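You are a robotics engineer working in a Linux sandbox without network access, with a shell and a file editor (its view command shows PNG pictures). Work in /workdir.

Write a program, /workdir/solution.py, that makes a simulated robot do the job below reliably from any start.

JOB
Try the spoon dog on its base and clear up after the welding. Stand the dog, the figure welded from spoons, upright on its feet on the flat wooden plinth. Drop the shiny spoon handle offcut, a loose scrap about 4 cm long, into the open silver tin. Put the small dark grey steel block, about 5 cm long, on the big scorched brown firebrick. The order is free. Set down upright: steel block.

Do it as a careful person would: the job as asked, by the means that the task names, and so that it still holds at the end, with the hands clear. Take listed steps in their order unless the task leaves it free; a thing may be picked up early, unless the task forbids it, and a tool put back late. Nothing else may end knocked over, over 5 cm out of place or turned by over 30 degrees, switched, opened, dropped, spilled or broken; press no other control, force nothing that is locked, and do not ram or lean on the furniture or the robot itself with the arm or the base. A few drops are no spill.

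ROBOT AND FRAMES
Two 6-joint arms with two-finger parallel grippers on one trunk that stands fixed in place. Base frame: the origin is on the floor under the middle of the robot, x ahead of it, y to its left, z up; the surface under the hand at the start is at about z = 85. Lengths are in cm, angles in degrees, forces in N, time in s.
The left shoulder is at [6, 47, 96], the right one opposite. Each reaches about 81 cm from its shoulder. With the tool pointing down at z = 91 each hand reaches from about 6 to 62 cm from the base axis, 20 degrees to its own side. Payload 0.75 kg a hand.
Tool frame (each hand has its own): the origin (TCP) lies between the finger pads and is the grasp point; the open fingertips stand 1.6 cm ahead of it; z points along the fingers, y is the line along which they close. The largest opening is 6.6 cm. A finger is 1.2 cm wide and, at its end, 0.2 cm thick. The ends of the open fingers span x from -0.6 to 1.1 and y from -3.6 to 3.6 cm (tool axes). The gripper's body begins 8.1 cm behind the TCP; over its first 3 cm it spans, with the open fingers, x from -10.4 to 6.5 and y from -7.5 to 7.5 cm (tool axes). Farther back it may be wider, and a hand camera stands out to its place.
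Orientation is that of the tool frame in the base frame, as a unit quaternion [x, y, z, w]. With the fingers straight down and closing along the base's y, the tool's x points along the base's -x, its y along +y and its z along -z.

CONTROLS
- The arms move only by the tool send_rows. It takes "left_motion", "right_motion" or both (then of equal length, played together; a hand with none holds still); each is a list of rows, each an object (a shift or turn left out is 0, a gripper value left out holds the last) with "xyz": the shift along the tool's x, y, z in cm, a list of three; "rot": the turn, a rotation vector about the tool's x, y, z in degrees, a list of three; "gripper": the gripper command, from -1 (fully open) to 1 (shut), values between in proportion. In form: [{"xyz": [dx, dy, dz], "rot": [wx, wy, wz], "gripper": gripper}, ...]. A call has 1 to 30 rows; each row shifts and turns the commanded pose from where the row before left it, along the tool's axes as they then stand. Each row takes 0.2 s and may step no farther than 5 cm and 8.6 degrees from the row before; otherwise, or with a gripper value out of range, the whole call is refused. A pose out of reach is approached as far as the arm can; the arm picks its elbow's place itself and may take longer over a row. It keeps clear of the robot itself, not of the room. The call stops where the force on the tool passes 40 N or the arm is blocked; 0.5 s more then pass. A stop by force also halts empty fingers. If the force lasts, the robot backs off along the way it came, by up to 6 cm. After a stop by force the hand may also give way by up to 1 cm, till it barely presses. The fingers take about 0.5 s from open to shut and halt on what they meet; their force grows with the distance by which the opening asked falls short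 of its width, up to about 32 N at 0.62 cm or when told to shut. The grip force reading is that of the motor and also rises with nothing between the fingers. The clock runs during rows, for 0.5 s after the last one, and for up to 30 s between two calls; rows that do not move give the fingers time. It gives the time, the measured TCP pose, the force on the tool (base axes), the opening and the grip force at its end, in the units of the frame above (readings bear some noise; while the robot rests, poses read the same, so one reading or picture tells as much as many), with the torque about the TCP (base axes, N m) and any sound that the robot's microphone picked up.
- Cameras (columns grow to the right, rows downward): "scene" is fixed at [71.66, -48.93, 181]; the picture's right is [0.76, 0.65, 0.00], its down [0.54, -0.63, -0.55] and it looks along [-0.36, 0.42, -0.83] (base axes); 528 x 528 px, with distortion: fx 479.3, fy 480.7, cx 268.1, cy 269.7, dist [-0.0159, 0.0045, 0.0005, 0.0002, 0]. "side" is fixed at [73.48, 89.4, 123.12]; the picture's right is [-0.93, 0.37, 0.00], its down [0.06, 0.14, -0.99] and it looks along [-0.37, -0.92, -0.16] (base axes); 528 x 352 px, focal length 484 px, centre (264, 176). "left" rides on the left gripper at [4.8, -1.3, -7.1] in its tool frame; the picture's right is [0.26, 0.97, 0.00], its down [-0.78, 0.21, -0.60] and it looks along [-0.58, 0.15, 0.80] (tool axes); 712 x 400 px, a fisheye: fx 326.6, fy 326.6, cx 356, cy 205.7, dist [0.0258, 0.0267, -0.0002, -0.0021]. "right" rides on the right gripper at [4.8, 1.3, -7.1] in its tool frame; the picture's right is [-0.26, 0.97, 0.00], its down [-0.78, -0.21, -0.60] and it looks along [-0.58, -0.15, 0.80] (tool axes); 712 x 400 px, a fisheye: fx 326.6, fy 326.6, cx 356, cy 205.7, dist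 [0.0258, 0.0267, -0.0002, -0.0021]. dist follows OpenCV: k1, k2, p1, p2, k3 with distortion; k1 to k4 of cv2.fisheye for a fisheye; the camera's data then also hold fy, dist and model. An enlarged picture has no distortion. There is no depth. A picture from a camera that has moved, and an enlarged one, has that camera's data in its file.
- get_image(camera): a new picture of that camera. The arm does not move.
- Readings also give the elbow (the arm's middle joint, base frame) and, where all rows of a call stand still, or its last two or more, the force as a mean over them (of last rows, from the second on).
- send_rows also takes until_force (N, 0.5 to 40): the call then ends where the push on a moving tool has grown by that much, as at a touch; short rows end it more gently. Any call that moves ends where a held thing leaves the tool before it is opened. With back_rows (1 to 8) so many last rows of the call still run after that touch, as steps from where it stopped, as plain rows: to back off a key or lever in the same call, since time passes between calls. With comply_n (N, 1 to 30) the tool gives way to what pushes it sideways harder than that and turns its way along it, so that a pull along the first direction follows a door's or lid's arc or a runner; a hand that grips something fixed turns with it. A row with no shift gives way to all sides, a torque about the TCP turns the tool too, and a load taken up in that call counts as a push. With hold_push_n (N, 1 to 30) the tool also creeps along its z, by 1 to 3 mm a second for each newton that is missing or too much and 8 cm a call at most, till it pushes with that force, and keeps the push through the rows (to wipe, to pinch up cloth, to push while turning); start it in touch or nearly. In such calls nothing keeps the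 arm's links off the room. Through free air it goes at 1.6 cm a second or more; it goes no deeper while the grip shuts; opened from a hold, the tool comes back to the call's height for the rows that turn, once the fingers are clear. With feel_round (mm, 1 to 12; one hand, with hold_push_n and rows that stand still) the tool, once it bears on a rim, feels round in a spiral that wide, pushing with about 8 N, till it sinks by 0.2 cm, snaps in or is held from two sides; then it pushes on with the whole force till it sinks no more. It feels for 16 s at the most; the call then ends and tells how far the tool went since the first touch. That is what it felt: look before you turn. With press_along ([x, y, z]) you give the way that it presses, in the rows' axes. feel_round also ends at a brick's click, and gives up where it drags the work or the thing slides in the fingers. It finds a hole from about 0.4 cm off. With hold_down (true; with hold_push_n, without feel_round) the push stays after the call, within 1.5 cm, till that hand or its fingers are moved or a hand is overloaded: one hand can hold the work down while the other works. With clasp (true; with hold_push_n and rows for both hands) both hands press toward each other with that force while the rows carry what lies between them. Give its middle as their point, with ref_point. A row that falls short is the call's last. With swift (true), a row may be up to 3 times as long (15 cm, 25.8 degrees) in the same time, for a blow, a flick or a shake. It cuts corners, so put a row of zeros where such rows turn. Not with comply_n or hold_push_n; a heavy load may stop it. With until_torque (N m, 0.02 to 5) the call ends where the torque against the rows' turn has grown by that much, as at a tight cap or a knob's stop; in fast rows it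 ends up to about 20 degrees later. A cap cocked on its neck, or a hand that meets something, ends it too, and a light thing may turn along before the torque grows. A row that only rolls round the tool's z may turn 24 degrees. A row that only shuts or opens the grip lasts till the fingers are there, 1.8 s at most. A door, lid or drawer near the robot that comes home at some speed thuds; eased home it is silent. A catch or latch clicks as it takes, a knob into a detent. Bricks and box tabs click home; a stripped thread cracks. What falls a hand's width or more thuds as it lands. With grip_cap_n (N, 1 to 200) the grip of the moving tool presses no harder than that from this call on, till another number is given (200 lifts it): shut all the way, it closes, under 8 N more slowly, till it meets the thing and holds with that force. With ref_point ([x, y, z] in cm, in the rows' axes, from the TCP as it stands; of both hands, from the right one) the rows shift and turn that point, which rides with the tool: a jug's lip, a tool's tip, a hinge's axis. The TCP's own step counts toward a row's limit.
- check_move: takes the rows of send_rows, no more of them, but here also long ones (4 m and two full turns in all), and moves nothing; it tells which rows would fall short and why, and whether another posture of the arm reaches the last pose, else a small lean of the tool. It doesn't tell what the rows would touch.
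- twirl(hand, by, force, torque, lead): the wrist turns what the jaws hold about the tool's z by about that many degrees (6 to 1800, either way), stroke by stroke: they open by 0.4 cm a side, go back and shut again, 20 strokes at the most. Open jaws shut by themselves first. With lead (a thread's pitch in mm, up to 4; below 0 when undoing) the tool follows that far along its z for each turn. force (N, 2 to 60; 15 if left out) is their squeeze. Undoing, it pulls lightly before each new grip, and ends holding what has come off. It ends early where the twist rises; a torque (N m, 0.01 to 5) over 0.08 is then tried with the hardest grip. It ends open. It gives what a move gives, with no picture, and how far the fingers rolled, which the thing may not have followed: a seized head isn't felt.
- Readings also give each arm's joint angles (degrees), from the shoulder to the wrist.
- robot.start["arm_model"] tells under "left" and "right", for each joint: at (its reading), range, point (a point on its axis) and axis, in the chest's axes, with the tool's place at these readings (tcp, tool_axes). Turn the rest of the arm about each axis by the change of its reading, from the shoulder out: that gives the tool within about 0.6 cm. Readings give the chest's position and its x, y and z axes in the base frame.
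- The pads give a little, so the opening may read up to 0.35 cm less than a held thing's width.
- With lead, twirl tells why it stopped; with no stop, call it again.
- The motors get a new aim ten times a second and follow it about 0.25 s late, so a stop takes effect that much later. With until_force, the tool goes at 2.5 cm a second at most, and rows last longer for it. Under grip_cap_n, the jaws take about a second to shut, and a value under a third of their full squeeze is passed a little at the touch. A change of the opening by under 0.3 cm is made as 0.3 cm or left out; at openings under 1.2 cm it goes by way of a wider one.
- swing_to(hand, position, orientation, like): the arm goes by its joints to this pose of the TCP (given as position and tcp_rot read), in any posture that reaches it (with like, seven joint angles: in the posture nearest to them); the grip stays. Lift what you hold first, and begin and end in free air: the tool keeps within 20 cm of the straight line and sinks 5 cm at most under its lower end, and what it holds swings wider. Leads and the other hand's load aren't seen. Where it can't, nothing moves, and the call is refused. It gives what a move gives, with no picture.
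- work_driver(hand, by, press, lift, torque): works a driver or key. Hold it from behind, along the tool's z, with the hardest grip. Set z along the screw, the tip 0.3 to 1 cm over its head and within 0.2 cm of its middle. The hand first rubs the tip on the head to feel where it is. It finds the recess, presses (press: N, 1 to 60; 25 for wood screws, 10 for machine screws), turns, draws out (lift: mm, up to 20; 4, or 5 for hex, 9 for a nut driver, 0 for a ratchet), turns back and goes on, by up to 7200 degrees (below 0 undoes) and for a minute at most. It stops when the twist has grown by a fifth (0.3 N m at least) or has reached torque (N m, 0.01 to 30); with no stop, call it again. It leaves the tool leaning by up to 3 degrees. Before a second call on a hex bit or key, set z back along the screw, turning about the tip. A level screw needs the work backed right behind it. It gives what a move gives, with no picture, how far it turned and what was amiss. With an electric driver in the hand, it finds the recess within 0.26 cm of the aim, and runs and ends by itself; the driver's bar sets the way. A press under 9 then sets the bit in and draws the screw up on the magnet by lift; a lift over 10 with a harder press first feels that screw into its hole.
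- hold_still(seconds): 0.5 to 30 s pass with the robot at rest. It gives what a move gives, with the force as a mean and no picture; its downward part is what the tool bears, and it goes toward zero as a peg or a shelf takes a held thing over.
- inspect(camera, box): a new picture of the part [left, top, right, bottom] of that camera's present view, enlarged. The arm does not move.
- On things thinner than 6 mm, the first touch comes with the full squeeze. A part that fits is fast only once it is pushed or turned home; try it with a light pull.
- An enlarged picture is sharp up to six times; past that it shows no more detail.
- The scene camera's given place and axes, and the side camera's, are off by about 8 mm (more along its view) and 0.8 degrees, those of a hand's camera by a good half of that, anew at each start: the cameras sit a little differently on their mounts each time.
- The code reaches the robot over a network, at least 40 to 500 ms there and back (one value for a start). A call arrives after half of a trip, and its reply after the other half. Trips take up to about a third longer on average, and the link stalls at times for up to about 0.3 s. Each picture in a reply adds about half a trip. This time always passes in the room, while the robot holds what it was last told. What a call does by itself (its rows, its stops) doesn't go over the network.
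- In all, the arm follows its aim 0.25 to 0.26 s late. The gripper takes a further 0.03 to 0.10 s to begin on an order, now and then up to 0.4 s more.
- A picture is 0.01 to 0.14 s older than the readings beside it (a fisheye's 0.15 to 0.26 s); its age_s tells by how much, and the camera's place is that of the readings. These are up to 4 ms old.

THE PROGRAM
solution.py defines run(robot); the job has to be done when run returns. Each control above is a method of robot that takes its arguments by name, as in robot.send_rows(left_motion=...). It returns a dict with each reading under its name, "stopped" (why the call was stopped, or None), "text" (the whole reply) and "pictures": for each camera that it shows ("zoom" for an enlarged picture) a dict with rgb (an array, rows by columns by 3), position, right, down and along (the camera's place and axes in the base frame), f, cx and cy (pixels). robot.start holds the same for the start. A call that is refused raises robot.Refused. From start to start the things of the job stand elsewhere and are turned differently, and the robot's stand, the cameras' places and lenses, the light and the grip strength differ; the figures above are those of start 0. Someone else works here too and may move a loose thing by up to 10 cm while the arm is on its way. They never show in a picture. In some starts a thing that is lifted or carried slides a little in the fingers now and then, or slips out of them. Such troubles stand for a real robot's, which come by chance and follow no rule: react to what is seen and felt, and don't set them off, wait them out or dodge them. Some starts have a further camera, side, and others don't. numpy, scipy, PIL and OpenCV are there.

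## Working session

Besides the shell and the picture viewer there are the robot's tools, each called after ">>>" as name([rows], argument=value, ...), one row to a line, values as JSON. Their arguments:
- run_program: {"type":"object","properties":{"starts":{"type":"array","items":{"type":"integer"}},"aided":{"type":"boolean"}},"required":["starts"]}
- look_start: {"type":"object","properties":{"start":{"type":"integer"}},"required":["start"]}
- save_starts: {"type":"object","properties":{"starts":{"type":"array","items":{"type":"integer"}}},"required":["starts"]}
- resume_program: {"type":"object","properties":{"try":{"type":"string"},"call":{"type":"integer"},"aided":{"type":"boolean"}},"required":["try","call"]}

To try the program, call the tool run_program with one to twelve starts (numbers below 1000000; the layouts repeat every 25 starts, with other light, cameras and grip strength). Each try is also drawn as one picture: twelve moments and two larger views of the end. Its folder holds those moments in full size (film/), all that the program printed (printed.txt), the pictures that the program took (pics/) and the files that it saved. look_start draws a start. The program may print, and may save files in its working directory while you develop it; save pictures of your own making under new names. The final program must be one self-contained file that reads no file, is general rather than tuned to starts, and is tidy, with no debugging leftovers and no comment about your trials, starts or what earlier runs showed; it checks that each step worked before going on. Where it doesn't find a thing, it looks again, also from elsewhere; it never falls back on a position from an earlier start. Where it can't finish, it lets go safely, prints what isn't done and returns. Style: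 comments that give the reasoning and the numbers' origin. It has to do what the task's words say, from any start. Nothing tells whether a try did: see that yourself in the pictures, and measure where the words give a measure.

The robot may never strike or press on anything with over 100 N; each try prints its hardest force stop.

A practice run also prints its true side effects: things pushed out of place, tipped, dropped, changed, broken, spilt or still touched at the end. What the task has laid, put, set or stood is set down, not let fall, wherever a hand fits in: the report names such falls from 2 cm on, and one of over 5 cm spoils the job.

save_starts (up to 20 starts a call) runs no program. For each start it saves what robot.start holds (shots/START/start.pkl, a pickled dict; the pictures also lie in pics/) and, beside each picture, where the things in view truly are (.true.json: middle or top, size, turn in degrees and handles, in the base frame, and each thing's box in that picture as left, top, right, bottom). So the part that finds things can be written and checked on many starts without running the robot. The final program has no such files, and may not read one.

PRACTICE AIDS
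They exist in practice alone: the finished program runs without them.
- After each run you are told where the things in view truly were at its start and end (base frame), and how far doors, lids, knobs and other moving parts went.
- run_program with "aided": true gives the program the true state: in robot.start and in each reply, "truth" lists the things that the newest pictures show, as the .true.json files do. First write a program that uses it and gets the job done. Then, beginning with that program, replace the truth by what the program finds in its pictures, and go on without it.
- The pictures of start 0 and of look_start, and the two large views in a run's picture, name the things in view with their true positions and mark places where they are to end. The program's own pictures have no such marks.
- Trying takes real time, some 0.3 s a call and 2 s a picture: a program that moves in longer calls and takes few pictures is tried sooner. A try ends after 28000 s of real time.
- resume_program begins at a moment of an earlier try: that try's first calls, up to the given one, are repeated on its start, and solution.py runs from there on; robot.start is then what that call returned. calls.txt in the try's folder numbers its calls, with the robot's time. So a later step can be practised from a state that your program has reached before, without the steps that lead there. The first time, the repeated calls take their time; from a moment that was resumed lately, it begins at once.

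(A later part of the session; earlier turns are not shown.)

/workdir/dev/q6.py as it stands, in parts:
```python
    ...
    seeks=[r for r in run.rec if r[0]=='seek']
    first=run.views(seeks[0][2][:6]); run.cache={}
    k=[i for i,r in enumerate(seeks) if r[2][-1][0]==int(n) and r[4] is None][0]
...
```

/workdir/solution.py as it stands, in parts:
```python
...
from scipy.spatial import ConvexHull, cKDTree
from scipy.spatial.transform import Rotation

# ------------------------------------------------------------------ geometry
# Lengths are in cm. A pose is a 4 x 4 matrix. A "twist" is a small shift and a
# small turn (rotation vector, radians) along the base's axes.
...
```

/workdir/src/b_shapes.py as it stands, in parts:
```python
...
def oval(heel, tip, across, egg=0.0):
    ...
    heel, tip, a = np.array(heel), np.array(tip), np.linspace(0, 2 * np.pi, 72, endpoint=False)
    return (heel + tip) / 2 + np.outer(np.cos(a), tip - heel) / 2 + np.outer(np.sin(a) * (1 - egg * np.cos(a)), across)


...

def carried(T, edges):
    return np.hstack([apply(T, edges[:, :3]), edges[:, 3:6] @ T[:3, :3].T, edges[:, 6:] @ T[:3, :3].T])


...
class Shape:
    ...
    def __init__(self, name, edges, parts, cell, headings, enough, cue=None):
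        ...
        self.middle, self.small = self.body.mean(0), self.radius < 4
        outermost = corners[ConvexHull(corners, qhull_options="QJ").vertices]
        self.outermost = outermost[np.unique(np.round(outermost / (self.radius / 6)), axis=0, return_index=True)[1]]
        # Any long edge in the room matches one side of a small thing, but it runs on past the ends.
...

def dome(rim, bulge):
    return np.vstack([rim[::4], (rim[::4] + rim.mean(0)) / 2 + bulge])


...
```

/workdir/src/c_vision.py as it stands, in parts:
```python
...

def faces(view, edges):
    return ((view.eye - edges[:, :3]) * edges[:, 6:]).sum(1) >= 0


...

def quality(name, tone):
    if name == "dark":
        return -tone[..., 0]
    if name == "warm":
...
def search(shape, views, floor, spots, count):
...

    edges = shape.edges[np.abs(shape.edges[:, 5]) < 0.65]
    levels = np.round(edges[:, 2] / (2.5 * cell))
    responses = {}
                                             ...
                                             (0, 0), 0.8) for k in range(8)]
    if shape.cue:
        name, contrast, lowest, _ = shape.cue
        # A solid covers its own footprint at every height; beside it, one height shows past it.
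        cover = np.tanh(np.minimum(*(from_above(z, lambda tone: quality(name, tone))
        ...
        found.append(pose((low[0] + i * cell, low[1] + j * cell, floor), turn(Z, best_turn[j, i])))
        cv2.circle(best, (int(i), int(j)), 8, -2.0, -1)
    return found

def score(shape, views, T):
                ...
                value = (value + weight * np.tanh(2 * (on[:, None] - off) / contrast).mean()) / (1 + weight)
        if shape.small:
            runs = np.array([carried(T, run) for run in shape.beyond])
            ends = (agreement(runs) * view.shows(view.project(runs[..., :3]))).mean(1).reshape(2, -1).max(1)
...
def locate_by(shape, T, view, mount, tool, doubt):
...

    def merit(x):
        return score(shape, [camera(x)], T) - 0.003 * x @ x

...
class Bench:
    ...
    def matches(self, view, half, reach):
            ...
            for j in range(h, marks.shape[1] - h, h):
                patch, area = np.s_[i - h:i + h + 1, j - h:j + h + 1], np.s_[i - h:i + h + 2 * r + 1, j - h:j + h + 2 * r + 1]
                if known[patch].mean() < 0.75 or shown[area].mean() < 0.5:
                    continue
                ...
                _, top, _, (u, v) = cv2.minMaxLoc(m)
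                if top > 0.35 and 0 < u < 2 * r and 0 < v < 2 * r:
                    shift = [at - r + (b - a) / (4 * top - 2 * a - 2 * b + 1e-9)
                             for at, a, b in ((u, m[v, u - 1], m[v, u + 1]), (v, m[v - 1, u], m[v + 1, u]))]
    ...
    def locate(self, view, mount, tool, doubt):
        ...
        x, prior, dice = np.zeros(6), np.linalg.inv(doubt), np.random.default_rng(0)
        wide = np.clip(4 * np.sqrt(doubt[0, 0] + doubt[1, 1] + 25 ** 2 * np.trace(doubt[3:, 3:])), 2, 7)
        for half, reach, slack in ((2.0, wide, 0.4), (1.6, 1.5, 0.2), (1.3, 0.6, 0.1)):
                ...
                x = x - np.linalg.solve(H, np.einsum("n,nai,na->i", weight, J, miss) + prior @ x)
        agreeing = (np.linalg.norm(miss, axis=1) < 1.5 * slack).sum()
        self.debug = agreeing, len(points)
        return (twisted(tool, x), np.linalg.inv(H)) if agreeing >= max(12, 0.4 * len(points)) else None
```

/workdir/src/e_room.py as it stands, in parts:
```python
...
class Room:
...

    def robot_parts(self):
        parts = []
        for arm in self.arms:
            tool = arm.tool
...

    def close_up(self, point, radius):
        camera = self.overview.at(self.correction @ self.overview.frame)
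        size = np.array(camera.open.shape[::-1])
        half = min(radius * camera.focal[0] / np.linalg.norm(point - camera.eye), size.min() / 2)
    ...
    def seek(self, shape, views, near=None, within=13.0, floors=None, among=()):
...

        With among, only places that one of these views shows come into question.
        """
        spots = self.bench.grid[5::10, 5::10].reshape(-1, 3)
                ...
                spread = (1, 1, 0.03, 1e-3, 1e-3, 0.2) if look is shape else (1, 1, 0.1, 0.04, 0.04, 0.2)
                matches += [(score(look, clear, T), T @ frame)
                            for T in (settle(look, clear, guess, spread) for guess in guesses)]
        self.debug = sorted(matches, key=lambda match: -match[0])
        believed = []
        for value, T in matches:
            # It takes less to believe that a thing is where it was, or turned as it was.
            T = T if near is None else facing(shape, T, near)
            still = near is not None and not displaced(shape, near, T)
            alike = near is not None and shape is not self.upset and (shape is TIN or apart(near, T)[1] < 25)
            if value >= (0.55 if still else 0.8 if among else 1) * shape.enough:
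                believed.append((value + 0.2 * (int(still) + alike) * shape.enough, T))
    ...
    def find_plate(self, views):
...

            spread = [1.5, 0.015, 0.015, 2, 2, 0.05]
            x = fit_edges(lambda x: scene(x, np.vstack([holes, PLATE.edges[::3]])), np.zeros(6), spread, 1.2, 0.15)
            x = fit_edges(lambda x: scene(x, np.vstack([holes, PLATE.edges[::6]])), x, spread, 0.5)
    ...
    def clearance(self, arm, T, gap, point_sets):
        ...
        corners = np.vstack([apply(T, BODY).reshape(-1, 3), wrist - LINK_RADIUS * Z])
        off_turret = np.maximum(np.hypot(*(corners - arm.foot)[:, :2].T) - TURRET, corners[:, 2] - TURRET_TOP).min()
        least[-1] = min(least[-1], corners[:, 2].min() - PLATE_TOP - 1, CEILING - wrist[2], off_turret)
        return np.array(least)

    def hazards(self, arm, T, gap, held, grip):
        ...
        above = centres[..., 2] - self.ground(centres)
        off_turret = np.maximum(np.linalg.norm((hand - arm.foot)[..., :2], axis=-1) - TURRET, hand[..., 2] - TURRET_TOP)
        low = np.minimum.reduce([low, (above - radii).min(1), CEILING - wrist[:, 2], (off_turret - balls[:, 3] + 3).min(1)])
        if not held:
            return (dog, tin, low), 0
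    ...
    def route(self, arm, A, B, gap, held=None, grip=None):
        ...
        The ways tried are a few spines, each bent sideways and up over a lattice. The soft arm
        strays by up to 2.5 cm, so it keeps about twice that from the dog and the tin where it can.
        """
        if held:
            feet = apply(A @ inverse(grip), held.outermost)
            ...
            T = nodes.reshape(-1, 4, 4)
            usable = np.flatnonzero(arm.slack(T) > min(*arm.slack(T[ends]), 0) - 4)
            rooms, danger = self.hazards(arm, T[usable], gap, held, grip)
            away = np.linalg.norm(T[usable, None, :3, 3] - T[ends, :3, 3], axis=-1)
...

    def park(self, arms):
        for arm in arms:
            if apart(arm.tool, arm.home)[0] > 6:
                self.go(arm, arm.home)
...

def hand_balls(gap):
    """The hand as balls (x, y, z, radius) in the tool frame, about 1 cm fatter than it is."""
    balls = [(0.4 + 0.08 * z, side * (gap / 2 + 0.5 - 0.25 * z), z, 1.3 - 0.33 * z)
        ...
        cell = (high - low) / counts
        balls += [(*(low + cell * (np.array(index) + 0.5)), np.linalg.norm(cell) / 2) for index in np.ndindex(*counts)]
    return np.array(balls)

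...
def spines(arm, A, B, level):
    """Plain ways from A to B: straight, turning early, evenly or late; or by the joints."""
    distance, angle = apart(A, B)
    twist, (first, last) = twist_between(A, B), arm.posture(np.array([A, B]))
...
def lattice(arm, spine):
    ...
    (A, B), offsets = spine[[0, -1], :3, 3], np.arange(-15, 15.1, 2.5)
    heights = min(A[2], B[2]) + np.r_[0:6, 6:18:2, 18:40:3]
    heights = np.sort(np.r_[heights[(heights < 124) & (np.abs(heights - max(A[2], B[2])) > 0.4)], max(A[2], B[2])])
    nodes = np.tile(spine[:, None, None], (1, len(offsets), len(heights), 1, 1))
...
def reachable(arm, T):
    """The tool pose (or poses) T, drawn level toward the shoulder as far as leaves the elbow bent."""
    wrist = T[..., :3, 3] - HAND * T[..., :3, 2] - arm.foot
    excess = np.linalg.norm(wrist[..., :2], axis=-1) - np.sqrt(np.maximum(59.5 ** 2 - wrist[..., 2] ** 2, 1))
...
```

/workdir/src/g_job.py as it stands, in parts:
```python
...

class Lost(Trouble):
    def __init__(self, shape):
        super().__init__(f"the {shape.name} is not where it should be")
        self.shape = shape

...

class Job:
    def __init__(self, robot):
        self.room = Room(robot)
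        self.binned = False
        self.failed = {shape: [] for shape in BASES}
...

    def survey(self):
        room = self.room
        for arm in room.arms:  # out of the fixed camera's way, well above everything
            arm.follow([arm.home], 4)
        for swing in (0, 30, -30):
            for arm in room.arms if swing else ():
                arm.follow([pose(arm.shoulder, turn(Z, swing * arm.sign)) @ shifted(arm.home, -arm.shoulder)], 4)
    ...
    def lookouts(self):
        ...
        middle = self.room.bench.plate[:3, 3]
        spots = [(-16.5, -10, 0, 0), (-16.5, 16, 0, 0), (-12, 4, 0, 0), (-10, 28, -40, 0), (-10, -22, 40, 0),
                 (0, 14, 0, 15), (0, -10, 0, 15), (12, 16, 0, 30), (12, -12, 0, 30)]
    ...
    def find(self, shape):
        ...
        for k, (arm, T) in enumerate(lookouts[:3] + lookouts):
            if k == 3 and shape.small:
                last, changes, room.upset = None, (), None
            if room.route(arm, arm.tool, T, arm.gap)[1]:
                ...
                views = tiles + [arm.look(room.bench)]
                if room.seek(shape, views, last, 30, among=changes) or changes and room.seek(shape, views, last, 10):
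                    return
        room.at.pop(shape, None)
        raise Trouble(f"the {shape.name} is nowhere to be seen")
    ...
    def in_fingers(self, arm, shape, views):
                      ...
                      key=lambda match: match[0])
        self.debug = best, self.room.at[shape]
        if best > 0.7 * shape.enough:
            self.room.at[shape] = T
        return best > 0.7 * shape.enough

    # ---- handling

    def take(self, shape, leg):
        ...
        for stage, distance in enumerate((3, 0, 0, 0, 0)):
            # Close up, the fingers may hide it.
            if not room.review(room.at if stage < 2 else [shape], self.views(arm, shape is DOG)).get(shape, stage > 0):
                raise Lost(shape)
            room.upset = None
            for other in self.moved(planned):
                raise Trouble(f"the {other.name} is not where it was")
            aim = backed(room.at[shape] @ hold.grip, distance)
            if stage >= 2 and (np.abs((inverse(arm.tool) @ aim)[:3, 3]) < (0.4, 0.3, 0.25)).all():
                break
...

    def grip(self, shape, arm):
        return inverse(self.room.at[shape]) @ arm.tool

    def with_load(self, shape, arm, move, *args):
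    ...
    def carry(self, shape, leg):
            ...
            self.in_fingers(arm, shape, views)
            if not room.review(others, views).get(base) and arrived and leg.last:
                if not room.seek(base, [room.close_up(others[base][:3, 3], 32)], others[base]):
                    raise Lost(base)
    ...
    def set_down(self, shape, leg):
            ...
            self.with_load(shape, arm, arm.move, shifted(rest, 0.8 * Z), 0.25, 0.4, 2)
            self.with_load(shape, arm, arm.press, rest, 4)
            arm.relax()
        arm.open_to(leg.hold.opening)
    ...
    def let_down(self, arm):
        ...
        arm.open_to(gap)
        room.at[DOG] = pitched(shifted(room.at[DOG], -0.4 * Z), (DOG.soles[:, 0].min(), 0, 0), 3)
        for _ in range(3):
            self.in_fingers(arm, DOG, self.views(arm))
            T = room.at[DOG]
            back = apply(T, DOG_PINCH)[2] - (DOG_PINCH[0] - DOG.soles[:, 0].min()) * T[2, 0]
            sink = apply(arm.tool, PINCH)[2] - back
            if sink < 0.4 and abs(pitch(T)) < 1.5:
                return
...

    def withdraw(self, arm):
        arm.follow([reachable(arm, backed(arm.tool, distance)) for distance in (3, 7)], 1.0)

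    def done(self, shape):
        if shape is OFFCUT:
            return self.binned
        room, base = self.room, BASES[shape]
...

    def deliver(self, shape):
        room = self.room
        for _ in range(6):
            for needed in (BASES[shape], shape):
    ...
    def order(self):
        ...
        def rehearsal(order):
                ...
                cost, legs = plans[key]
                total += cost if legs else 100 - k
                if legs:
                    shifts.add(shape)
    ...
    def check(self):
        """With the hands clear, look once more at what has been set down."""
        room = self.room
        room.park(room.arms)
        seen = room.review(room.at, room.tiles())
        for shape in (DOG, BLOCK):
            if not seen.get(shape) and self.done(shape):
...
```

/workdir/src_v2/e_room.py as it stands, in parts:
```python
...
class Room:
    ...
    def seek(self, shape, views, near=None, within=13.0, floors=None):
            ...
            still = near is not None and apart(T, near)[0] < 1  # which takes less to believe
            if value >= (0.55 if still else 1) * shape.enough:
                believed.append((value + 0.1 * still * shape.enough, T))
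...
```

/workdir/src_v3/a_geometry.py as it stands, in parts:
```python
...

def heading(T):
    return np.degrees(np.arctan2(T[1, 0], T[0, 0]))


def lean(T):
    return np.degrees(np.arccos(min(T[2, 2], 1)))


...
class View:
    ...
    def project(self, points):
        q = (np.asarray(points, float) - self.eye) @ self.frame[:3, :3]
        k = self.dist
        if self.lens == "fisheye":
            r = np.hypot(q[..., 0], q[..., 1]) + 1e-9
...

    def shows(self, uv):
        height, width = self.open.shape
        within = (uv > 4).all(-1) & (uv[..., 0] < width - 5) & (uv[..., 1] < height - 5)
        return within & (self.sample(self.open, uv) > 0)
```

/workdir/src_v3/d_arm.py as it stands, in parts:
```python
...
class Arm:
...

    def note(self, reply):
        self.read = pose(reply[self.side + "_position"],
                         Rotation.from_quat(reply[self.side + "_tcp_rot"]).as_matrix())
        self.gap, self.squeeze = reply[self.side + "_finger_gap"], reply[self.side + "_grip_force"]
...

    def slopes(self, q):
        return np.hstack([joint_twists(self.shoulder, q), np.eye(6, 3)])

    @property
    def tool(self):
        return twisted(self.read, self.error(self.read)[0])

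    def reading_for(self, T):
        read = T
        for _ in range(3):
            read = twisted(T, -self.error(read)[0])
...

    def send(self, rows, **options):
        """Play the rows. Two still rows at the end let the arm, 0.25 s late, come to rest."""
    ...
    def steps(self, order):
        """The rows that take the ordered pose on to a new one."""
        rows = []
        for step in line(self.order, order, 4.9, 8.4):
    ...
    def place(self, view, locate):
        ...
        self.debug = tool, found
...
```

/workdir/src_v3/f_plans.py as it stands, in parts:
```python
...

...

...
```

```bash
cd /workdir && python3 - <<'EOF'
import sys; sys.path.insert(0,'dev')
from ed import edit
edit('src/e_room.py',('''                matches += [(score(look, clear, T), T @ frame)
                            for T in (settle(look, clear, guess, spread) for guess in guesses)]
''','''                for T in (settle(look, clear, guess, spread) for guess in guesses):
                    stale = max(0, score(look, self.first, T) - 0.15) if among else 0
                    matches.append((score(look, clear, T) - stale, T @ frame))
'''),('''        With among, only places that one of these views shows come into question.
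''','''        With among, only places that one of these views shows come into question, and what
        looked like the thing there from the first counts against them.
'''))
EOF
cd dev; sed -i 's/first=run.views(seeks\[0\]\[2\]\[:6\])/first=[v for v in run.views(seeks[0][2]) if v.kind=="zoom"]/' q6.py; python3 q17.py; echo; python3 q6.py 029_start0:106 029_start1:66 029_start1:124 029_start13:65 029_start13:111 029_start15:66 029_start15:115 029_start8:40 029_start8:122 2>&1 | cut -c1-170
```

```text
11  0.09 | 14  0.08 | 17  0.27 | 2  0.0 | 21  0.0 | 3  0.0 | 6  0.11 | 9  0.18 | 104  0.16 | 105  0.08 | 110  0.04 | 112  0.2 | 113  0.18 | 115  0.22 | 116  0.17 | 118  0.22 | 119  0.09 | 120  0.25 | 122  0.0 | 123  0.32 | 101  0.21 | 103  0.29 | 108  0.27 | 112  0.19 | 119  0.0 | 124  0.0 | 0 ALARM 0.65 (out)| 1  0.0 | 13  0.16 | 15  0.27 | 8  0.12 | 202  0.27 | 203  0.0 | 204  0.0 | 206  0.15 | 209  0.17 | 210  0.14 | 211  0.0 | 214  0.13 | 210  0.06 | 211  0.0 | 215  0.29 | 217  0.19 | 218  0.0 | 219  0.03 | 221  0.0 | 222  0.06 | 
029_start0:106 offcut true [ 57.5  -14.47  85.5 ] -177.0 167
   True 5.8 [(0.58, 57.4, -14.4, 85.3, 167), (0.54, 57.5, -14.6, 85.6, 0), (0.38, 31.5, 4.7, 90.2, 167), (0.36, 58.0, -14.3, 85.5, 78)]
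   True 5.9 [(0.58, 57.4, -14.4, 85.3, 167), (0.54, 57.5, -14.6, 85.6, 0), (0.38, 31.5, 4.7, 90.2, 167), (0.36, 58.0, -14.3, 85.5, 78)]
029_start1:66 offcut true [59.78 27.16 85.5 ] 115.0 167
   True 7.7 [(0.74, 59.8, 27.5, 85.3, 166), (0.72, 59.4, 28.3, 85.6, 0), (0.55, 59.6, 28.5, 85.5, 79), (0.49, 60.0, 27.3, 85.5, 79)]
   True 8.1 [(0.74, 59.8, 27.5, 85.3, 166), (0.72, 59.4, 28.3, 85.6, 0), (0.55, 59.6, 28.5, 85.5, 79), (0.49, 60.0, 27.3, 85.5, 79)]
029_start1:124 steel block true [35.38 13.59 88.2 ] 128.0 0
   True 2.7 [(0.72, 35.6, 13.5, 88.3, 0), (0.69, 35.3, 13.9, 88.0, 93), (0.4, 36.5, 12.1, 88.0, 90), (0.23, 35.0, 11.9, 88.0, 92)]
   True 2.6 [(0.72, 35.6, 13.5, 88.3, 0), (0.69, 35.3, 13.9, 88.0, 93), (0.4, 36.5, 12.1, 88.0, 90), (0.23, 35.0, 11.9, 88.0, 92)]
029_start13:65 offcut true [ 37.11 -10.55  87.5 ] 28.0 6
   True 9.0 [(0.82, 37.4, -10.6, 87.6, 0), (0.59, 38.1, -10.4, 87.5, 79), (0.49, 37.7, -11.0, 87.3, 167), (0.48, 38.8, -10.3, 87.3, 167)]
   True 8.3 [(0.82, 37.4, -10.6, 87.6, 0), (0.59, 38.1, -10.4, 87.5, 79), (0.49, 37.7, -11.0, 87.3, 167), (0.48, 38.8, -10.3, 87.3, 167)]
029_start13:111 steel block true [27.02 -8.61 88.  ] 25.0 90
   True 2.7 [(0.61, 27.2, -8.5, 88.0, 89), (0.36, 27.5, -8.1, 88.3, 0), (0.26, 32.9, -35.5, 90.8, 0), (0.23, 34.1, -36.9, 90.5, 89)]
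   True 2.7 [(0.61, 27.2, -8.5, 88.0, 89), (0.36, 27.5, -8.1, 88.3, 0), (0.26, 32.9, -35.5, 90.8, 0), (0.23, 34.1, -36.9, 90.5, 89)]
029_start15:66 steel block true [35.78 20.13 88.2 ] 53.0 0
   True 2.6 [(0.63, 35.9, 20.1, 88.3, 0), (0.5, 35.9, 20.3, 88.0, 88), (0.35, 33.9, -8.4, 90.5, 91), (0.33, 49.6, 18.8, 90.9, 92)]
   True 2.7 [(0.63, 35.9, 20.1, 88.3, 0), (0.5, 35.9, 20.3, 88.0, 88), (0.35, 33.9, -8.4, 90.5, 91), (0.33, 49.6, 18.8, 90.9, 92)]
029_start15:115 offcut true [31.11 30.59 87.5 ] -113.0 6
   True 6.9 [(0.42, 54.4, 24.1, 87.5, 79), (0.39, 54.7, 26.0, 85.5, 79), (0.38, 31.1, 30.7, 87.6, 0), (0.36, 42.4, 15.1, 87.3, 165)]
   True 7.6 [(0.42, 54.4, 24.1, 87.5, 79), (0.39, 54.7, 26.0, 85.5, 79), (0.38, 31.1, 30.7, 87.6, 0), (0.36, 42.4, 15.1, 87.3, 165)]
029_start8:40 steel block true [28.06  5.44 88.2 ] 90.0 0
   True 1.0 [(0.62, 28.2, 5.4, 88.3, 0), (0.46, 28.1, 5.1, 88.0, 90), (0.36, 26.7, 5.4, 88.3, 0), (0.3, 29.6, 5.4, 88.3, 0)]
   True 1.0 [(0.62, 28.2, 5.4, 88.3, 0), (0.46, 28.1, 5.1, 88.0, 90), (0.36, 26.7, 5.4, 88.3, 0), (0.3, 29.6, 5.4, 88.3, 0)]
029_start8:122 offcut true [55.31 10.76 85.5 ] 12.0 167
   True 7.1 [(0.62, 56.2, 11.0, 85.3, 167), (0.58, 56.0, 10.9, 85.6, 0), (0.47, 33.7, -19.1, 90.0, 80), (0.41, 55.4, 10.8, 85.5, 79)]
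   True 7.6 [(0.62, 56.2, 11.0, 85.3, 167), (0.58, 56.0, 10.9, 85.6, 0), (0.47, 33.7, -19.1, 90.0, 80), (0.41, 55.4, 10.8, 85.5, 79)]
```

```bash
cd /workdir && python3 - <<'EOF'
import sys; sys.path.insert(0,'dev')
from ed import edit
edit('src/e_room.py',("if value >= (0.55 if still else 0.8 if among else 1) * shape.enough:","if value >= (0.55 if still else 1) * shape.enough:"))
edit('src/g_job.py',('''        """With the hands clear, look once more at what has been set down."""
        room = self.room
        room.park(room.arms)
        seen = room.review(room.at, room.tiles())
''','''        """With the hands clear, look once more at what has been set down or dropped."""
        room = self.room
        room.park(room.arms)
        tiles = room.tiles()
        seen = room.review(room.at, tiles)
        if self.binned and TIN in room.at:  # the tin's floor is out of sight, but an offcut that missed it is not
            room.upset = OFFCUT
            self.binned = not room.seek(OFFCUT, tiles, room.at[TIN], 18, among=room.changes(tiles))
'''))
EOF
cat build.sh; awk 'length>118{print FILENAME":"FNR": "length}' src/*.py | tr '\n' ' '; python3 -m pyflakes --version 2>&1 | head -1; python3 -m pycodestyle --version 2>&1 | head -1
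```

```text
#!/bin/bash
cd /workdir; cat src/*.py $@ > solution.py; python3 -c "import ast;ast.parse(open('/workdir/solution.py').read())"
src/b_shapes.py:25: 119 src/c_vision.py:246: 126 src/e_room.py:244: 120 src/e_room.py:245: 124 src/e_room.py:323: 119 src/f_plans.py:16: 123 src/f_plans.py:114: 127 src/f_plans.py:126: 121 src/f_plans.py:144: 125 src/f_plans.py:149: 121 src/f_plans.py:198: 121 src/f_plans.py:230: 123 src/g_job.py:136: 119 
python3.13: No module named pyflakes
python3.13: No module named pycodestyle
```

```bash
cd /workdir && python3 - <<'EOF'
import sys; sys.path.insert(0,'dev')
from ed import edit
s=open('src/a_geometry.py').read()
open('src/a_geometry.py','w').write('''"""Stand the spoon dog on its plinth, put the steel block on the firebrick, drop the offcut into the tin.

Things are found by matching their known outlines with the edges in the pictures. The arms'
readings are too rough for a dog whose back is 8 mm wide, so each hand picture is matched with
a map of the bench's stains, which tells where the hand really is. A planner picks the order,
the arm, the hold and the place for each thing. Every step is checked, by sight or by the
fingers' gap, and what has been moved, has slid or has fallen is sought and planned for anew.
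"""

'''+s)
edit('src/a_geometry.py',
('''        k = self.dist
        if self.lens == "fisheye":''','''        k = self.dist  # OpenCV's lens models, held in check far outside the picture
        if self.lens == "fisheye":'''),
('''    def shows(self, uv):
''','''    def shows(self, uv):
        """Whether the pixels lie in the picture, off its blurred border, and are not hidden."""
'''),
('''def heading(T):
''','''def heading(T):
    """Degrees from the base's x to the pose's x, seen from above."""
'''),
('''def lean(T):
''','''def lean(T):
    """Degrees by which the pose's z is off the vertical."""
'''))
edit('src/b_shapes.py',
('''    return (heel + tip) / 2 + np.outer(np.cos(a), tip - heel) / 2 + np.outer(np.sin(a) * (1 - egg * np.cos(a)), across)
''','''    width = np.sin(a) * (1 - egg * np.cos(a))
    return (heel + tip) / 2 + np.outer(np.cos(a), tip - heel) / 2 + np.outer(width, across)
'''),
('''def carried(T, edges):
''','''def carried(T, edges):
    """The edges of a shape that has the pose T."""
'''),
('''def dome(rim, bulge):
''','''def dome(rim, bulge):
    """A spoon's bowl, as a part."""
'''),
('''        outermost = corners[ConvexHull(corners, qhull_options="QJ").vertices]
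''','''        outermost = corners[ConvexHull(corners, qhull_options="QJ").vertices]  # thinned out, for speed
'''))
edit('src/c_vision.py',
('''def faces(view, edges):
''','''def faces(view, edges):
    """Which edges belong to a face that is turned toward the camera."""
'''),
('''def quality(name, tone):
''','''def quality(name, tone):
    """How dark, how warm or how busy with edges a picture is at each pixel."""
'''),
('''    edges = shape.edges[np.abs(shape.edges[:, 5]) < 0.65]
''','''    # One map for each height and each of eight directions tells how well an edge would fit there.
    edges = shape.edges[np.abs(shape.edges[:, 5]) < 0.65]  # those within 40 degrees of level
'''),
('''        cv2.circle(best, (int(i), int(j)), 8, -2.0, -1)
''','''        cv2.circle(best, (int(i), int(j)), 8, -2.0, -1)  # the next has to lie elsewhere
'''),
('''        if shape.cue:
            name, contrast, lowest, weight = shape.cue
''','''        if shape.cue:  # compare a rim just inside the outline with one just outside
            name, contrast, lowest, weight = shape.cue
'''),
('''        if shape.small:
            runs''','''        if shape.small:  # an edge that runs on past the ends, by more than stains do (0.3), counts against it
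            runs'''),
('''    def merit(x):
        return''','''    def merit(x):  # x counts in standard deviations; of two like fits the nearer one wins
        return'''),
('''                patch, area = np.s_[i - h:i + h + 1, j - h:j + h + 1], np.s_[i - h:i + h + 2 * r + 1, j - h:j + h + 2 * r + 1]
''','''                patch = np.s_[i - h:i + h + 1, j - h:j + h + 1]
                area = np.s_[i - h:i + h + 2 * r + 1, j - h:j + h + 2 * r + 1]
'''),
('''                if top > 0.35 and 0 < u < 2 * r and 0 < v < 2 * r:
''','''                if top > 0.35 and 0 < u < 2 * r and 0 < v < 2 * r:  # a parabola puts the peak between cells
'''),
('''        wide = np.clip(4 * np.sqrt''','''        # From coarse to fine; at first as wide as four times the doubt, at the bench 25 cm away.
        wide = np.clip(4 * np.sqrt'''),
('''        agreeing = (np.linalg.norm(miss, axis=1) < 1.5 * slack).sum()
''','''        agreeing = (np.linalg.norm(miss, axis=1) < 1.5 * slack).sum()  # by chance, few come within 1.5 mm
'''))
edit('src/d_arm.py',
('''    def note(self, reply):
''','''    def note(self, reply):
        """Keep this arm's readings from a reply."""
'''),
('''    def slopes(self, q):
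''','''    def slopes(self, q):
        """The tool's twist for each of the nine offsets."""
'''),
('''    def tool(self):
''','''    def tool(self):
        """The tool's true pose, as far as it is known."""
'''),
('''    def reading_for(self, T):
''','''    def reading_for(self, T):
        """What the arm reads when the tool truly has the pose T."""
'''),
('''        """The rows that take the ordered pose on to a new one."""
''','''        """The rows that take the ordered pose on to a new one, within a row's 5 cm and 8.6 degrees."""
'''),
('''        found = locate(view, self.mount, tool, doubt + np.diag([0.4] * 3 + [0.02] * 3) ** 2)
''','''        found = locate(view, self.mount, tool, doubt + np.diag([0.4] * 3 + [0.02] * 3) ** 2)  # plus play
'''))
edit('src/e_room.py',
('''    def robot_parts(self):
''','''    def robot_parts(self):
        """Hands and links (7 cm thick) as convex parts, to be left out of the fixed camera's pictures."""
'''),
('''    def close_up(self, point, radius):
''','''    def close_up(self, point, radius):
        """The fixed camera's enlarged picture of what is round a point."""
'''),
('''            # It takes less to believe that a thing is where it was, or turned as it was.
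''','''            # It takes less to believe that a thing is where it was (bare plate scores under half
            # of enough), and of two matches that which is placed or turned as before is likelier.
'''),
('''            spread = [1.5, 0.015, 0.015, 2, 2, 0.05]
''','''            spread = [1.5, 0.015, 0.015, 2, 2, 0.05]  # the camera's height and lean; the plate's place and heading
'''),
('''        off_turret = np.maximum(np.linalg.norm((hand - arm.foot)[..., :2], axis=-1) - TURRET, hand[..., 2] - TURRET_TOP)
        low = np.minimum.reduce([low, (above - radii).min(1), CEILING - wrist[:, 2], (off_turret - balls[:, 3] + 3).min(1)])
''','''        # The turret does not move and is well known, so 3 cm less room will do there.
        turret = (off_turret(arm, hand) - balls[:, 3] + 3).min(1)
        low = np.minimum.reduce([low, (above - radii).min(1), CEILING - wrist[:, 2], turret])
'''),
('''        off_turret = np.maximum(np.hypot(*(corners - arm.foot)[:, :2].T) - TURRET, corners[:, 2] - TURRET_TOP).min()
        least[-1] = min(least[-1], corners[:, 2].min() - PLATE_TOP - 1, CEILING - wrist[2], off_turret)
''','''        least[-1] = min(least[-1], corners[:, 2].min() - PLATE_TOP - 1, CEILING - wrist[2],
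                        off_turret(arm, corners).min())
'''),
('''def hand_balls(gap):
''','''def off_turret(arm, points):
    return np.maximum(np.linalg.norm((points - arm.foot)[..., :2], axis=-1) - TURRET, points[..., 2] - TURRET_TOP)


def hand_balls(gap):
'''),
('''        strays by up to 2.5 cm, so it keeps about twice that from the dog and the tin where it can.
''','''        strays by up to 2.5 cm, so it keeps about twice that from the dog and the tin where it can.
        Costs are in cm of free way: a cm that grazes the dog counts as 40, the tin 24, the rest 16.
'''),
('''            usable = np.flatnonzero(arm.slack(T) > min(*arm.slack(T[ends]), 0) - 4)
''','''            usable = np.flatnonzero(arm.slack(T) > min(*arm.slack(T[ends]), 0) - 4)  # 4 of the 7 degrees to spare
'''),
('''    def park(self, arms):
''','''    def park(self, arms):
        """Take the arms to their own sides, clear of the work and of the fixed camera's view."""
'''),
('''        balls += [(*(low + cell * (np.array(index) + 0.5)), np.linalg.norm(cell) / 2) for index in np.ndindex(*counts)]
''','''        balls += [(*(low + cell * np.add(index, 0.5)), np.linalg.norm(cell) / 2) for index in np.ndindex(*counts)]
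'''),
('''    """Plain ways from A to B: straight, turning early, evenly or late; or by the joints."""
''','''    """Plain ways from A to B in steps of 2.5 cm: straight, turning evenly, early or late; or by the joints."""
'''),
('''    heights = min(A[2], B[2]) + np.r_[0:6, 6:18:2, 18:40:3]
''','''    heights = min(A[2], B[2]) + np.r_[0:6, 6:18:2, 18:40:3]  # finest low down, where loads are carried
'''),
('''    """The tool pose (or poses) T, drawn level toward the shoulder as far as leaves the elbow bent."""
''','''    """The tool pose (or poses) T, drawn level toward the shoulder till the 60.6 cm long arm is a little bent."""
'''))
edit('src/f_plans.py',
('''# --------------------------------------------------------------------- plans

''','''# --------------------------------------------------------------------- plans
# Costs only rank the choices. One unit is about as bad as a hand leaning 40 degrees, a place
# 3 cm off the middle, a joint at the end of its range, or a metre of free way.

'''),
('''        found.append(Hold(shifted(grip, max(0, 0.1 - tips) * Z), opening, cost + abs(tilt) / 40 + (roll / 15) ** 2 + awry))
''','''        found.append(Hold(shifted(grip, max(0, 0.1 - tips) * Z), opening,  # the tips stay 1 mm off the ground
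                          cost + abs(tilt) / 40 + (roll / 15) ** 2 + awry))
'''),
('''# pinched by its edges it creeps round till the dog lies over, so it is taken by its faces.
''','''# pinched by its edges it could creep round, so it is taken by its faces, where it slopes by
# 7 degrees. That is 1.5 cm ahead of the centre of gravity, so that one finger can prop it up.
'''),
('''    def final_places(self):
''','''    def final_places(self):
        """Poses on the base, within 3 cm of its middle and 0.9 cm inside its edge, and their costs."""
'''),
('''        for swing, tilt, roll, short in product((0, -15, 15, -30, 30), range(0, 91, 10), (0, -145, 145, -160, 160), (0, 1, 2)):
''','''        for swing, tilt, roll, short in product((0, -15, 15, -30, 30), range(0, 91, 10),
                                                (0, -145, 145, -160, 160), (0, 1, 2)):
'''),
('''        own, dog, tin, low = np.min([self.room.clearance(arm, U, hold.opening, (body, *self.obstacles)) for U in way], 0)
''','''        points = (body, *self.obstacles)
        own, dog, tin, low = np.min([self.room.clearance(arm, U, hold.opening, points) for U in way], 0)
'''),
('''        if min(own, dog - 0.7, tin - 0.7, low) < 0.25:
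''','''        # The hand is placed to within 0.25 cm. What tips over easily needs more room than that.
        if min(own, dog - 0.7, tin - 0.7, low) < 0.25:
'''),
('''        """Whether the thing has room at this place; what it would stand on does not count."""
''','''        """Whether the thing is 3 cm off dog and tin here and 1.5 off the rest, but for what it stands on."""
'''),
('''            targets, costs = self.drops(arm) if self.places is None else (self.places @ hold.leaning @ hold.grip, self.costs)
''','''            dropped = self.places is None
            targets, costs = self.drops(arm) if dropped else (self.places @ hold.leaning @ hold.grip, self.costs)
'''),
('''            for k in np.argsort(costs)[:40]:
                if costs[k] < found[-1][0] - 0.3 and (self.places is None or self.free(targets[k] @ inverse(hold.grip))):
''','''            for k in np.argsort(costs)[:40]:  # crowding is slow to reckon, so only for those that may win
                if costs[k] < found[-1][0] - 0.3 and (dropped or self.free(targets[k] @ inverse(hold.grip))):
'''),
('''                    arm is leg.arm and max(apart(*pair)[1] for pair in zip(ends, others)) < 25 for arm, others in tried):
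''','''                    arm is leg.arm and max(apart(*pair)[1] for pair in zip(ends, others)) < 25
                    for arm, others in tried):
'''),
('''        far = np.linalg.norm(places[:, :3] - here[:3], axis=1) @ [0.3, 0, 0, 0.03]
''','''        far = np.linalg.norm(places[:, :3] - here[:3], axis=1) @ [0.3, 0, 0, 0.03]  # a little for turn and shift
'''),
('''        # Handling a thing twice is a risk in itself.
        return cheapest([(np.inf, None)] + [(3 + cost + self.carrying(legs[0], here) + self.carrying(legs[1], place), legs)
                                            for cost, place, legs in journeys if legs])[0]
''','''        totals = [(3 + cost + self.carrying(legs[0], here) + self.carrying(legs[1], place), legs)
                  for cost, place, legs in journeys if legs]  # 3 for the risk in handling a thing twice
        return cheapest([(np.inf, None)] + totals)[0]
'''))
edit('src/g_job.py',
('''class Lost(Trouble):
''','''class Lost(Trouble):
    """A thing has to be sought anew."""

'''),
('''class Job:
    def __init__''','''class Job:
    """The steps of the job, each with its check."""

    def __init__'''),
('''    def survey(self):
''','''    def survey(self):
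        """Find the plate and the big things with the fixed camera, and the small ones with the hands' help."""
'''),
('''        for swing in (0, 30, -30):
''','''        for swing in (0, 30, -30):  # an arm may hide the plate even so
'''),
('''        spots = [(-16.5, -10''','''        # Place from the plate's middle, azimuth and tilt. A hand camera sees nothing behind
        # itself, so the first two stand over the plate's rear edge. The dog is 18.3 cm tall.
        spots = [(-16.5, -10'''),
('''            if k == 3 and shape.small:
''','''            if k == 3 and shape.small:  # the three nearest lookouts did not find it near its last place
'''),
('''                if room.seek(shape, views, last, 30, among=changes) or changes and room.seek(shape, views, last, 10):
                    return
''','''                if room.seek(shape, views, last, 30, among=changes):
                    return
                if changes and room.seek(shape, views, last, 10):  # the fixed camera may not see where it lies
                    return
'''),
('''        self.debug = best, self.room.at[shape]
        if best > 0.7 * shape.enough:
            self.room.at[shape] = T
        return best > 0.7 * shape.enough
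''','''        self.debug = best, self.room.at[shape]
        found = best > 0.7 * shape.enough  # the fingers hide and shade a part of it
        if found:
            self.room.at[shape] = T
        return found
'''),
('''            for other in self.moved(planned):
                raise Trouble(f"the {other.name} is not where it was")
''','''            moved = self.moved(planned)
            if moved:
                raise Trouble(f"the {moved[0].name} is not where it was")
'''),
('''            if stage >= 2 and (np.abs(''','''            # Near enough is a third of the pads' width and a fifth of their length.
            if stage >= 2 and (np.abs('''),
('''    def grip(self, shape, arm):
''','''    def grip(self, shape, arm):
        """The tool's pose in the thing's frame."""
'''),
('''            if not room.review(others, views).get(base) and arrived and leg.last:
''','''            if not room.review(others, views).get(base) and arrived and leg.last:  # moved, or hidden by the hand
'''),
('''            self.with_load(shape, arm, arm.press, rest, 4)
''','''            self.with_load(shape, arm, arm.press, rest, 4)  # twice the block's weight
'''),
('''        room.at[DOG] = pitched(shifted(room.at[DOG], -0.4 * Z), (DOG.soles[:, 0].min(), 0, 0), 3)
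        for _ in range(3):
            self.in_fingers(arm, DOG, self.views(arm))
            T = room.at[DOG]
            back = apply(T, DOG_PINCH)[2] - (DOG_PINCH[0] - DOG.soles[:, 0].min()) * T[2, 0]
            sink = apply(arm.tool, PINCH)[2] - back
''','''        heels = DOG.soles[:, 0].min()
        room.at[DOG] = pitched(shifted(room.at[DOG], -0.4 * Z), (heels, 0, 0), 3)  # as the finger gives way
        for _ in range(3):
            self.in_fingers(arm, DOG, self.views(arm))
            T = room.at[DOG]
            back = apply(T, DOG_PINCH)[2] - (DOG_PINCH[0] - heels) * T[2, 0]  # its height once the dog is level
            sink = apply(arm.tool, PINCH)[2] - back
'''),
('''    def withdraw(self, arm):
''','''    def withdraw(self, arm):
        """Draw the open hand back along its fingers."""
'''),
('''    def done(self, shape):
''','''    def done(self, shape):
        """Whether a thing, as last seen, is where it belongs: upright, and wholly and well on its base."""
'''),
('''    def deliver(self, shape):
''','''    def deliver(self, shape):
        """Get one thing to its base, in at most six carries or attempts."""
'''),
('''                total += cost if legs else 100 - k
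''','''                total += cost if legs else 100 - k  # what cannot be done yet is best left till last
'''))
open('build.sh','w').write('''#!/bin/bash
cd /workdir
if [ $# -eq 0 ]; then cat src/*.py | grep -v 'self\\.debug = \\|self\\.reply = ' | sed 's/self\\.debug, legs = self\\.plan()/_, legs = self.plan()/' > solution.py
else cat src/*.py $@ > solution.py; fi
python3 -c "import ast;ast.parse(open('/workdir/solution.py').read())"
''')
EOF
./build.sh && grep -n "debug\|reply" solution.py | head; awk 'length>118{print FILENAME":"FNR": "length}' solution.py; grep -n -B3 -A1 "^# -------" solution.py | grep -c "^[0-9]*-$"; python3 - <<'EOF'
import ast,re
src=open('/workdir/solution.py').read(); t=ast.parse(src)
names=[n.name for n in ast.walk(t) if isinstance(n,(ast.FunctionDef,ast.ClassDef))]+[x.id for n in t.body if isinstance(n,ast.Assign) for g in n.targets for x in ast.walk(g) if isinstance(x,ast.Name)]
print([n for n in set(names) if len(re.findall(r'\b'+n+r'\b',src))<2])
L=src.split('\n')
for i,l in enumerate(L):
    if l.startswith('# -------'): print(i,[bool(x) for x in L[i-3:i]])
print(len(L))
EOF
```

```text
754:    def note(self, reply):
755:        """Keep this arm's readings from a reply."""
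756:        self.read = pose(reply[self.side + "_position"],
757:                         Rotation.from_quat(reply[self.side + "_tcp_rot"]).as_matrix())
758:        self.gap, self.squeeze = reply[self.side + "_finger_gap"], reply[self.side + "_grip_force"]
808:            reply = self.robot.send_rows(**{self.side + "_motion": rows[first:first + 30]}, **options)
809:            self.note(reply)
810:            if reply["stopped"] or "out of reach" in reply["text"]:
solution.py:1698: 119
13
[]
21 [True, True, False]
157 [True, True, False]
377 [True, False, False]
676 [False, False, False]
907 [True, False, False]
1305 [True, True, True]
1554 [True, True, False]
1945
```

```bash
cd /workdir && python3 - <<'EOF'
import sys,glob; sys.path.insert(0,'dev')
from ed import edit
for k,f in enumerate(sorted(glob.glob('src/*.py'))):
    s=open(f).read().strip('\n')+'\n'
    if k: s='\n\n'+s
    s=s.replace('import Rotation\n\n# ---','import Rotation\n\n\n# ---')
    open(f,'w').write(s)
edit('src/d_arm.py',("def send(self, rows, **options):","def send(self, rows):"),("rows[first:first + 30]}, **options)","rows[first:first + 30]})"))
edit('src/g_job.py',('''            if not room.review(room.at if stage < 2 else [shape], self.views(arm, shape is DOG)).get(shape, stage > 0):
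''','''            seen = room.review(room.at if stage < 2 else [shape], self.views(arm, shape is DOG))
            if not seen.get(shape, stage > 0):  # close up, the fingers may hide it
'''),('''            # Close up, the fingers may hide it.
''',''))
EOF
./build.sh && awk 'length>118{print FILENAME":"FNR": "length}' solution.py; python3 -c "import solution"; rm -rf src_v4; cp -r src src_v4; cd dev && python3 q10.py BLOCK 031_start21; sed -n '/^class Job/,/def in_fingers/p' ../solution.py | head -120
```

```text
210 0.54/0.23 (-14) | 211 0.66/0.15 (-11) | 215 0.67/0.36 (-13) | 217 0.63/0.23 (-14) | 218 0.59/0.23 (-13) | 219 0.61/0.27 (-12) | class Job:
    """The steps of the job, each with its check."""

    def __init__(self, robot):
        self.room = Room(robot)
        self.binned = False
        self.failed = {shape: [] for shape in BASES}

    # ---- finding

    def survey(self):
        """Find the plate and the big things with the fixed camera, and the small ones with the hands' help."""
        room = self.room
        for arm in room.arms:  # out of the fixed camera's way, well above everything
            arm.follow([arm.home], 4)
        for swing in (0, 30, -30):  # an arm may hide the plate even so
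            for arm in room.arms if swing else ():
                arm.follow([pose(arm.shoulder, turn(Z, swing * arm.sign)) @ shifted(arm.home, -arm.shoulder)], 4)
            views = room.find_plate(room.tiles())
            if views:
                break
        else:
            raise Trouble("the welding plate is not in sight")
        for shape, floor in ((TIN, BENCH), (DOG, PLATE_TOP), (PLINTH, PLATE_TOP), (BRICK, PLATE_TOP)):
            room.seek(shape, views, floors=[floor])
        room.bench.draw([view.without(room.parts(room.at)) for view in views])
        for arm, T in self.lookouts()[:2]:
            room.go(arm, T)
            views.append(arm.look(room.bench))
        for shape in (BLOCK, OFFCUT):
            room.seek(shape, views, floors=[PLATE_TOP])

    def lookouts(self):
        """Hand poses above everything from which to look over the bench, the most useful first."""
        middle = self.room.bench.plate[:3, 3]
        # Place from the plate's middle, azimuth and tilt. A hand camera sees nothing behind
        # itself, so the first two stand over the plate's rear edge. The dog is 18.3 cm tall.
        spots = [(-16.5, -10, 0, 0), (-16.5, 16, 0, 0), (-12, 4, 0, 0), (-10, 28, -40, 0), (-10, -22, 40, 0),
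                 (0, 14, 0, 15), (0, -10, 0, 15), (12, 16, 0, 30), (12, -12, 0, 30)]
        found = []
        for k, (x, y, azimuth, tilt) in enumerate(spots):
            arm = self.room.arms[1 - k if k < 2 else int(middle[1] + y < 0)]
            found.append((arm, reachable(arm, pose(middle + (x, y, 26), pointing(azimuth, tilt)))))
        return found

    def find(self, shape):
        """Look for a thing from one place after another.

        Much on the bench looks like a small thing from afar. So one is sought first where
        the fixed camera's picture has changed, then round where it was, then all over.
        """
        room = self.room
        last = room.at.get(shape)
        room.park(room.arms)
        tiles = room.tiles()
        room.review([other for other in room.at if other is not shape], tiles)
        changes = room.changes(tiles) if shape.small and last is not None else ()
        room.upset = None if last is None else shape
        if room.seek(shape, tiles, last, 30, among=changes) and not shape.small:
            return
        lookouts = self.lookouts()
        if shape in room.at:  # a hand camera sees best what lies some 10 cm ahead of the fingers
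            lookouts.sort(key=lambda one: np.hypot(*(one[1][:2, 3] + (10, 0) - room.at[shape][:2, 3])))
        for k, (arm, T) in enumerate(lookouts[:3] + lookouts):
            if k == 3 and shape.small:  # the three nearest lookouts did not find it near its last place
                last, changes, room.upset = None, (), None
            if room.route(arm, arm.tool, T, arm.gap)[1]:
                room.go(arm, T)
                views = tiles + [arm.look(room.bench)]
                if room.seek(shape, views, last, 30, among=changes):
                    return
                if changes and room.seek(shape, views, last, 10):  # the fixed camera may not see where it lies
                    return
        room.at.pop(shape, None)
        raise Trouble(f"the {shape.name} is nowhere to be seen")

    def views(self, arm, dog_rests=False):
        """What the fixed camera sees round the fingers, and what the hand sees.

        A level hand may see too little of the bench to tell where it is; then the dog tells.
        """
        room = self.room
        hand = arm.look(room.bench)
        close = room.close_up(arm.tool[:3, 3] - 3 * Z, 24)
        if dog_rests and not arm.located and room.review([DOG], [close]).get(DOG, True):
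            hand = arm.place(hand, partial(locate_by, DOG, room.at[DOG]))
        return [close, hand]

    def moved(self, since):
        """The things, of those given with their earlier poses, that someone has moved."""
        return [shape for shape, T in since.items() if displaced(shape, T, self.room.at[shape])
                or shape.rest(T) is not shape.rest(self.room.at[shape])]

    def in_fingers(self, arm, shape, views):
```

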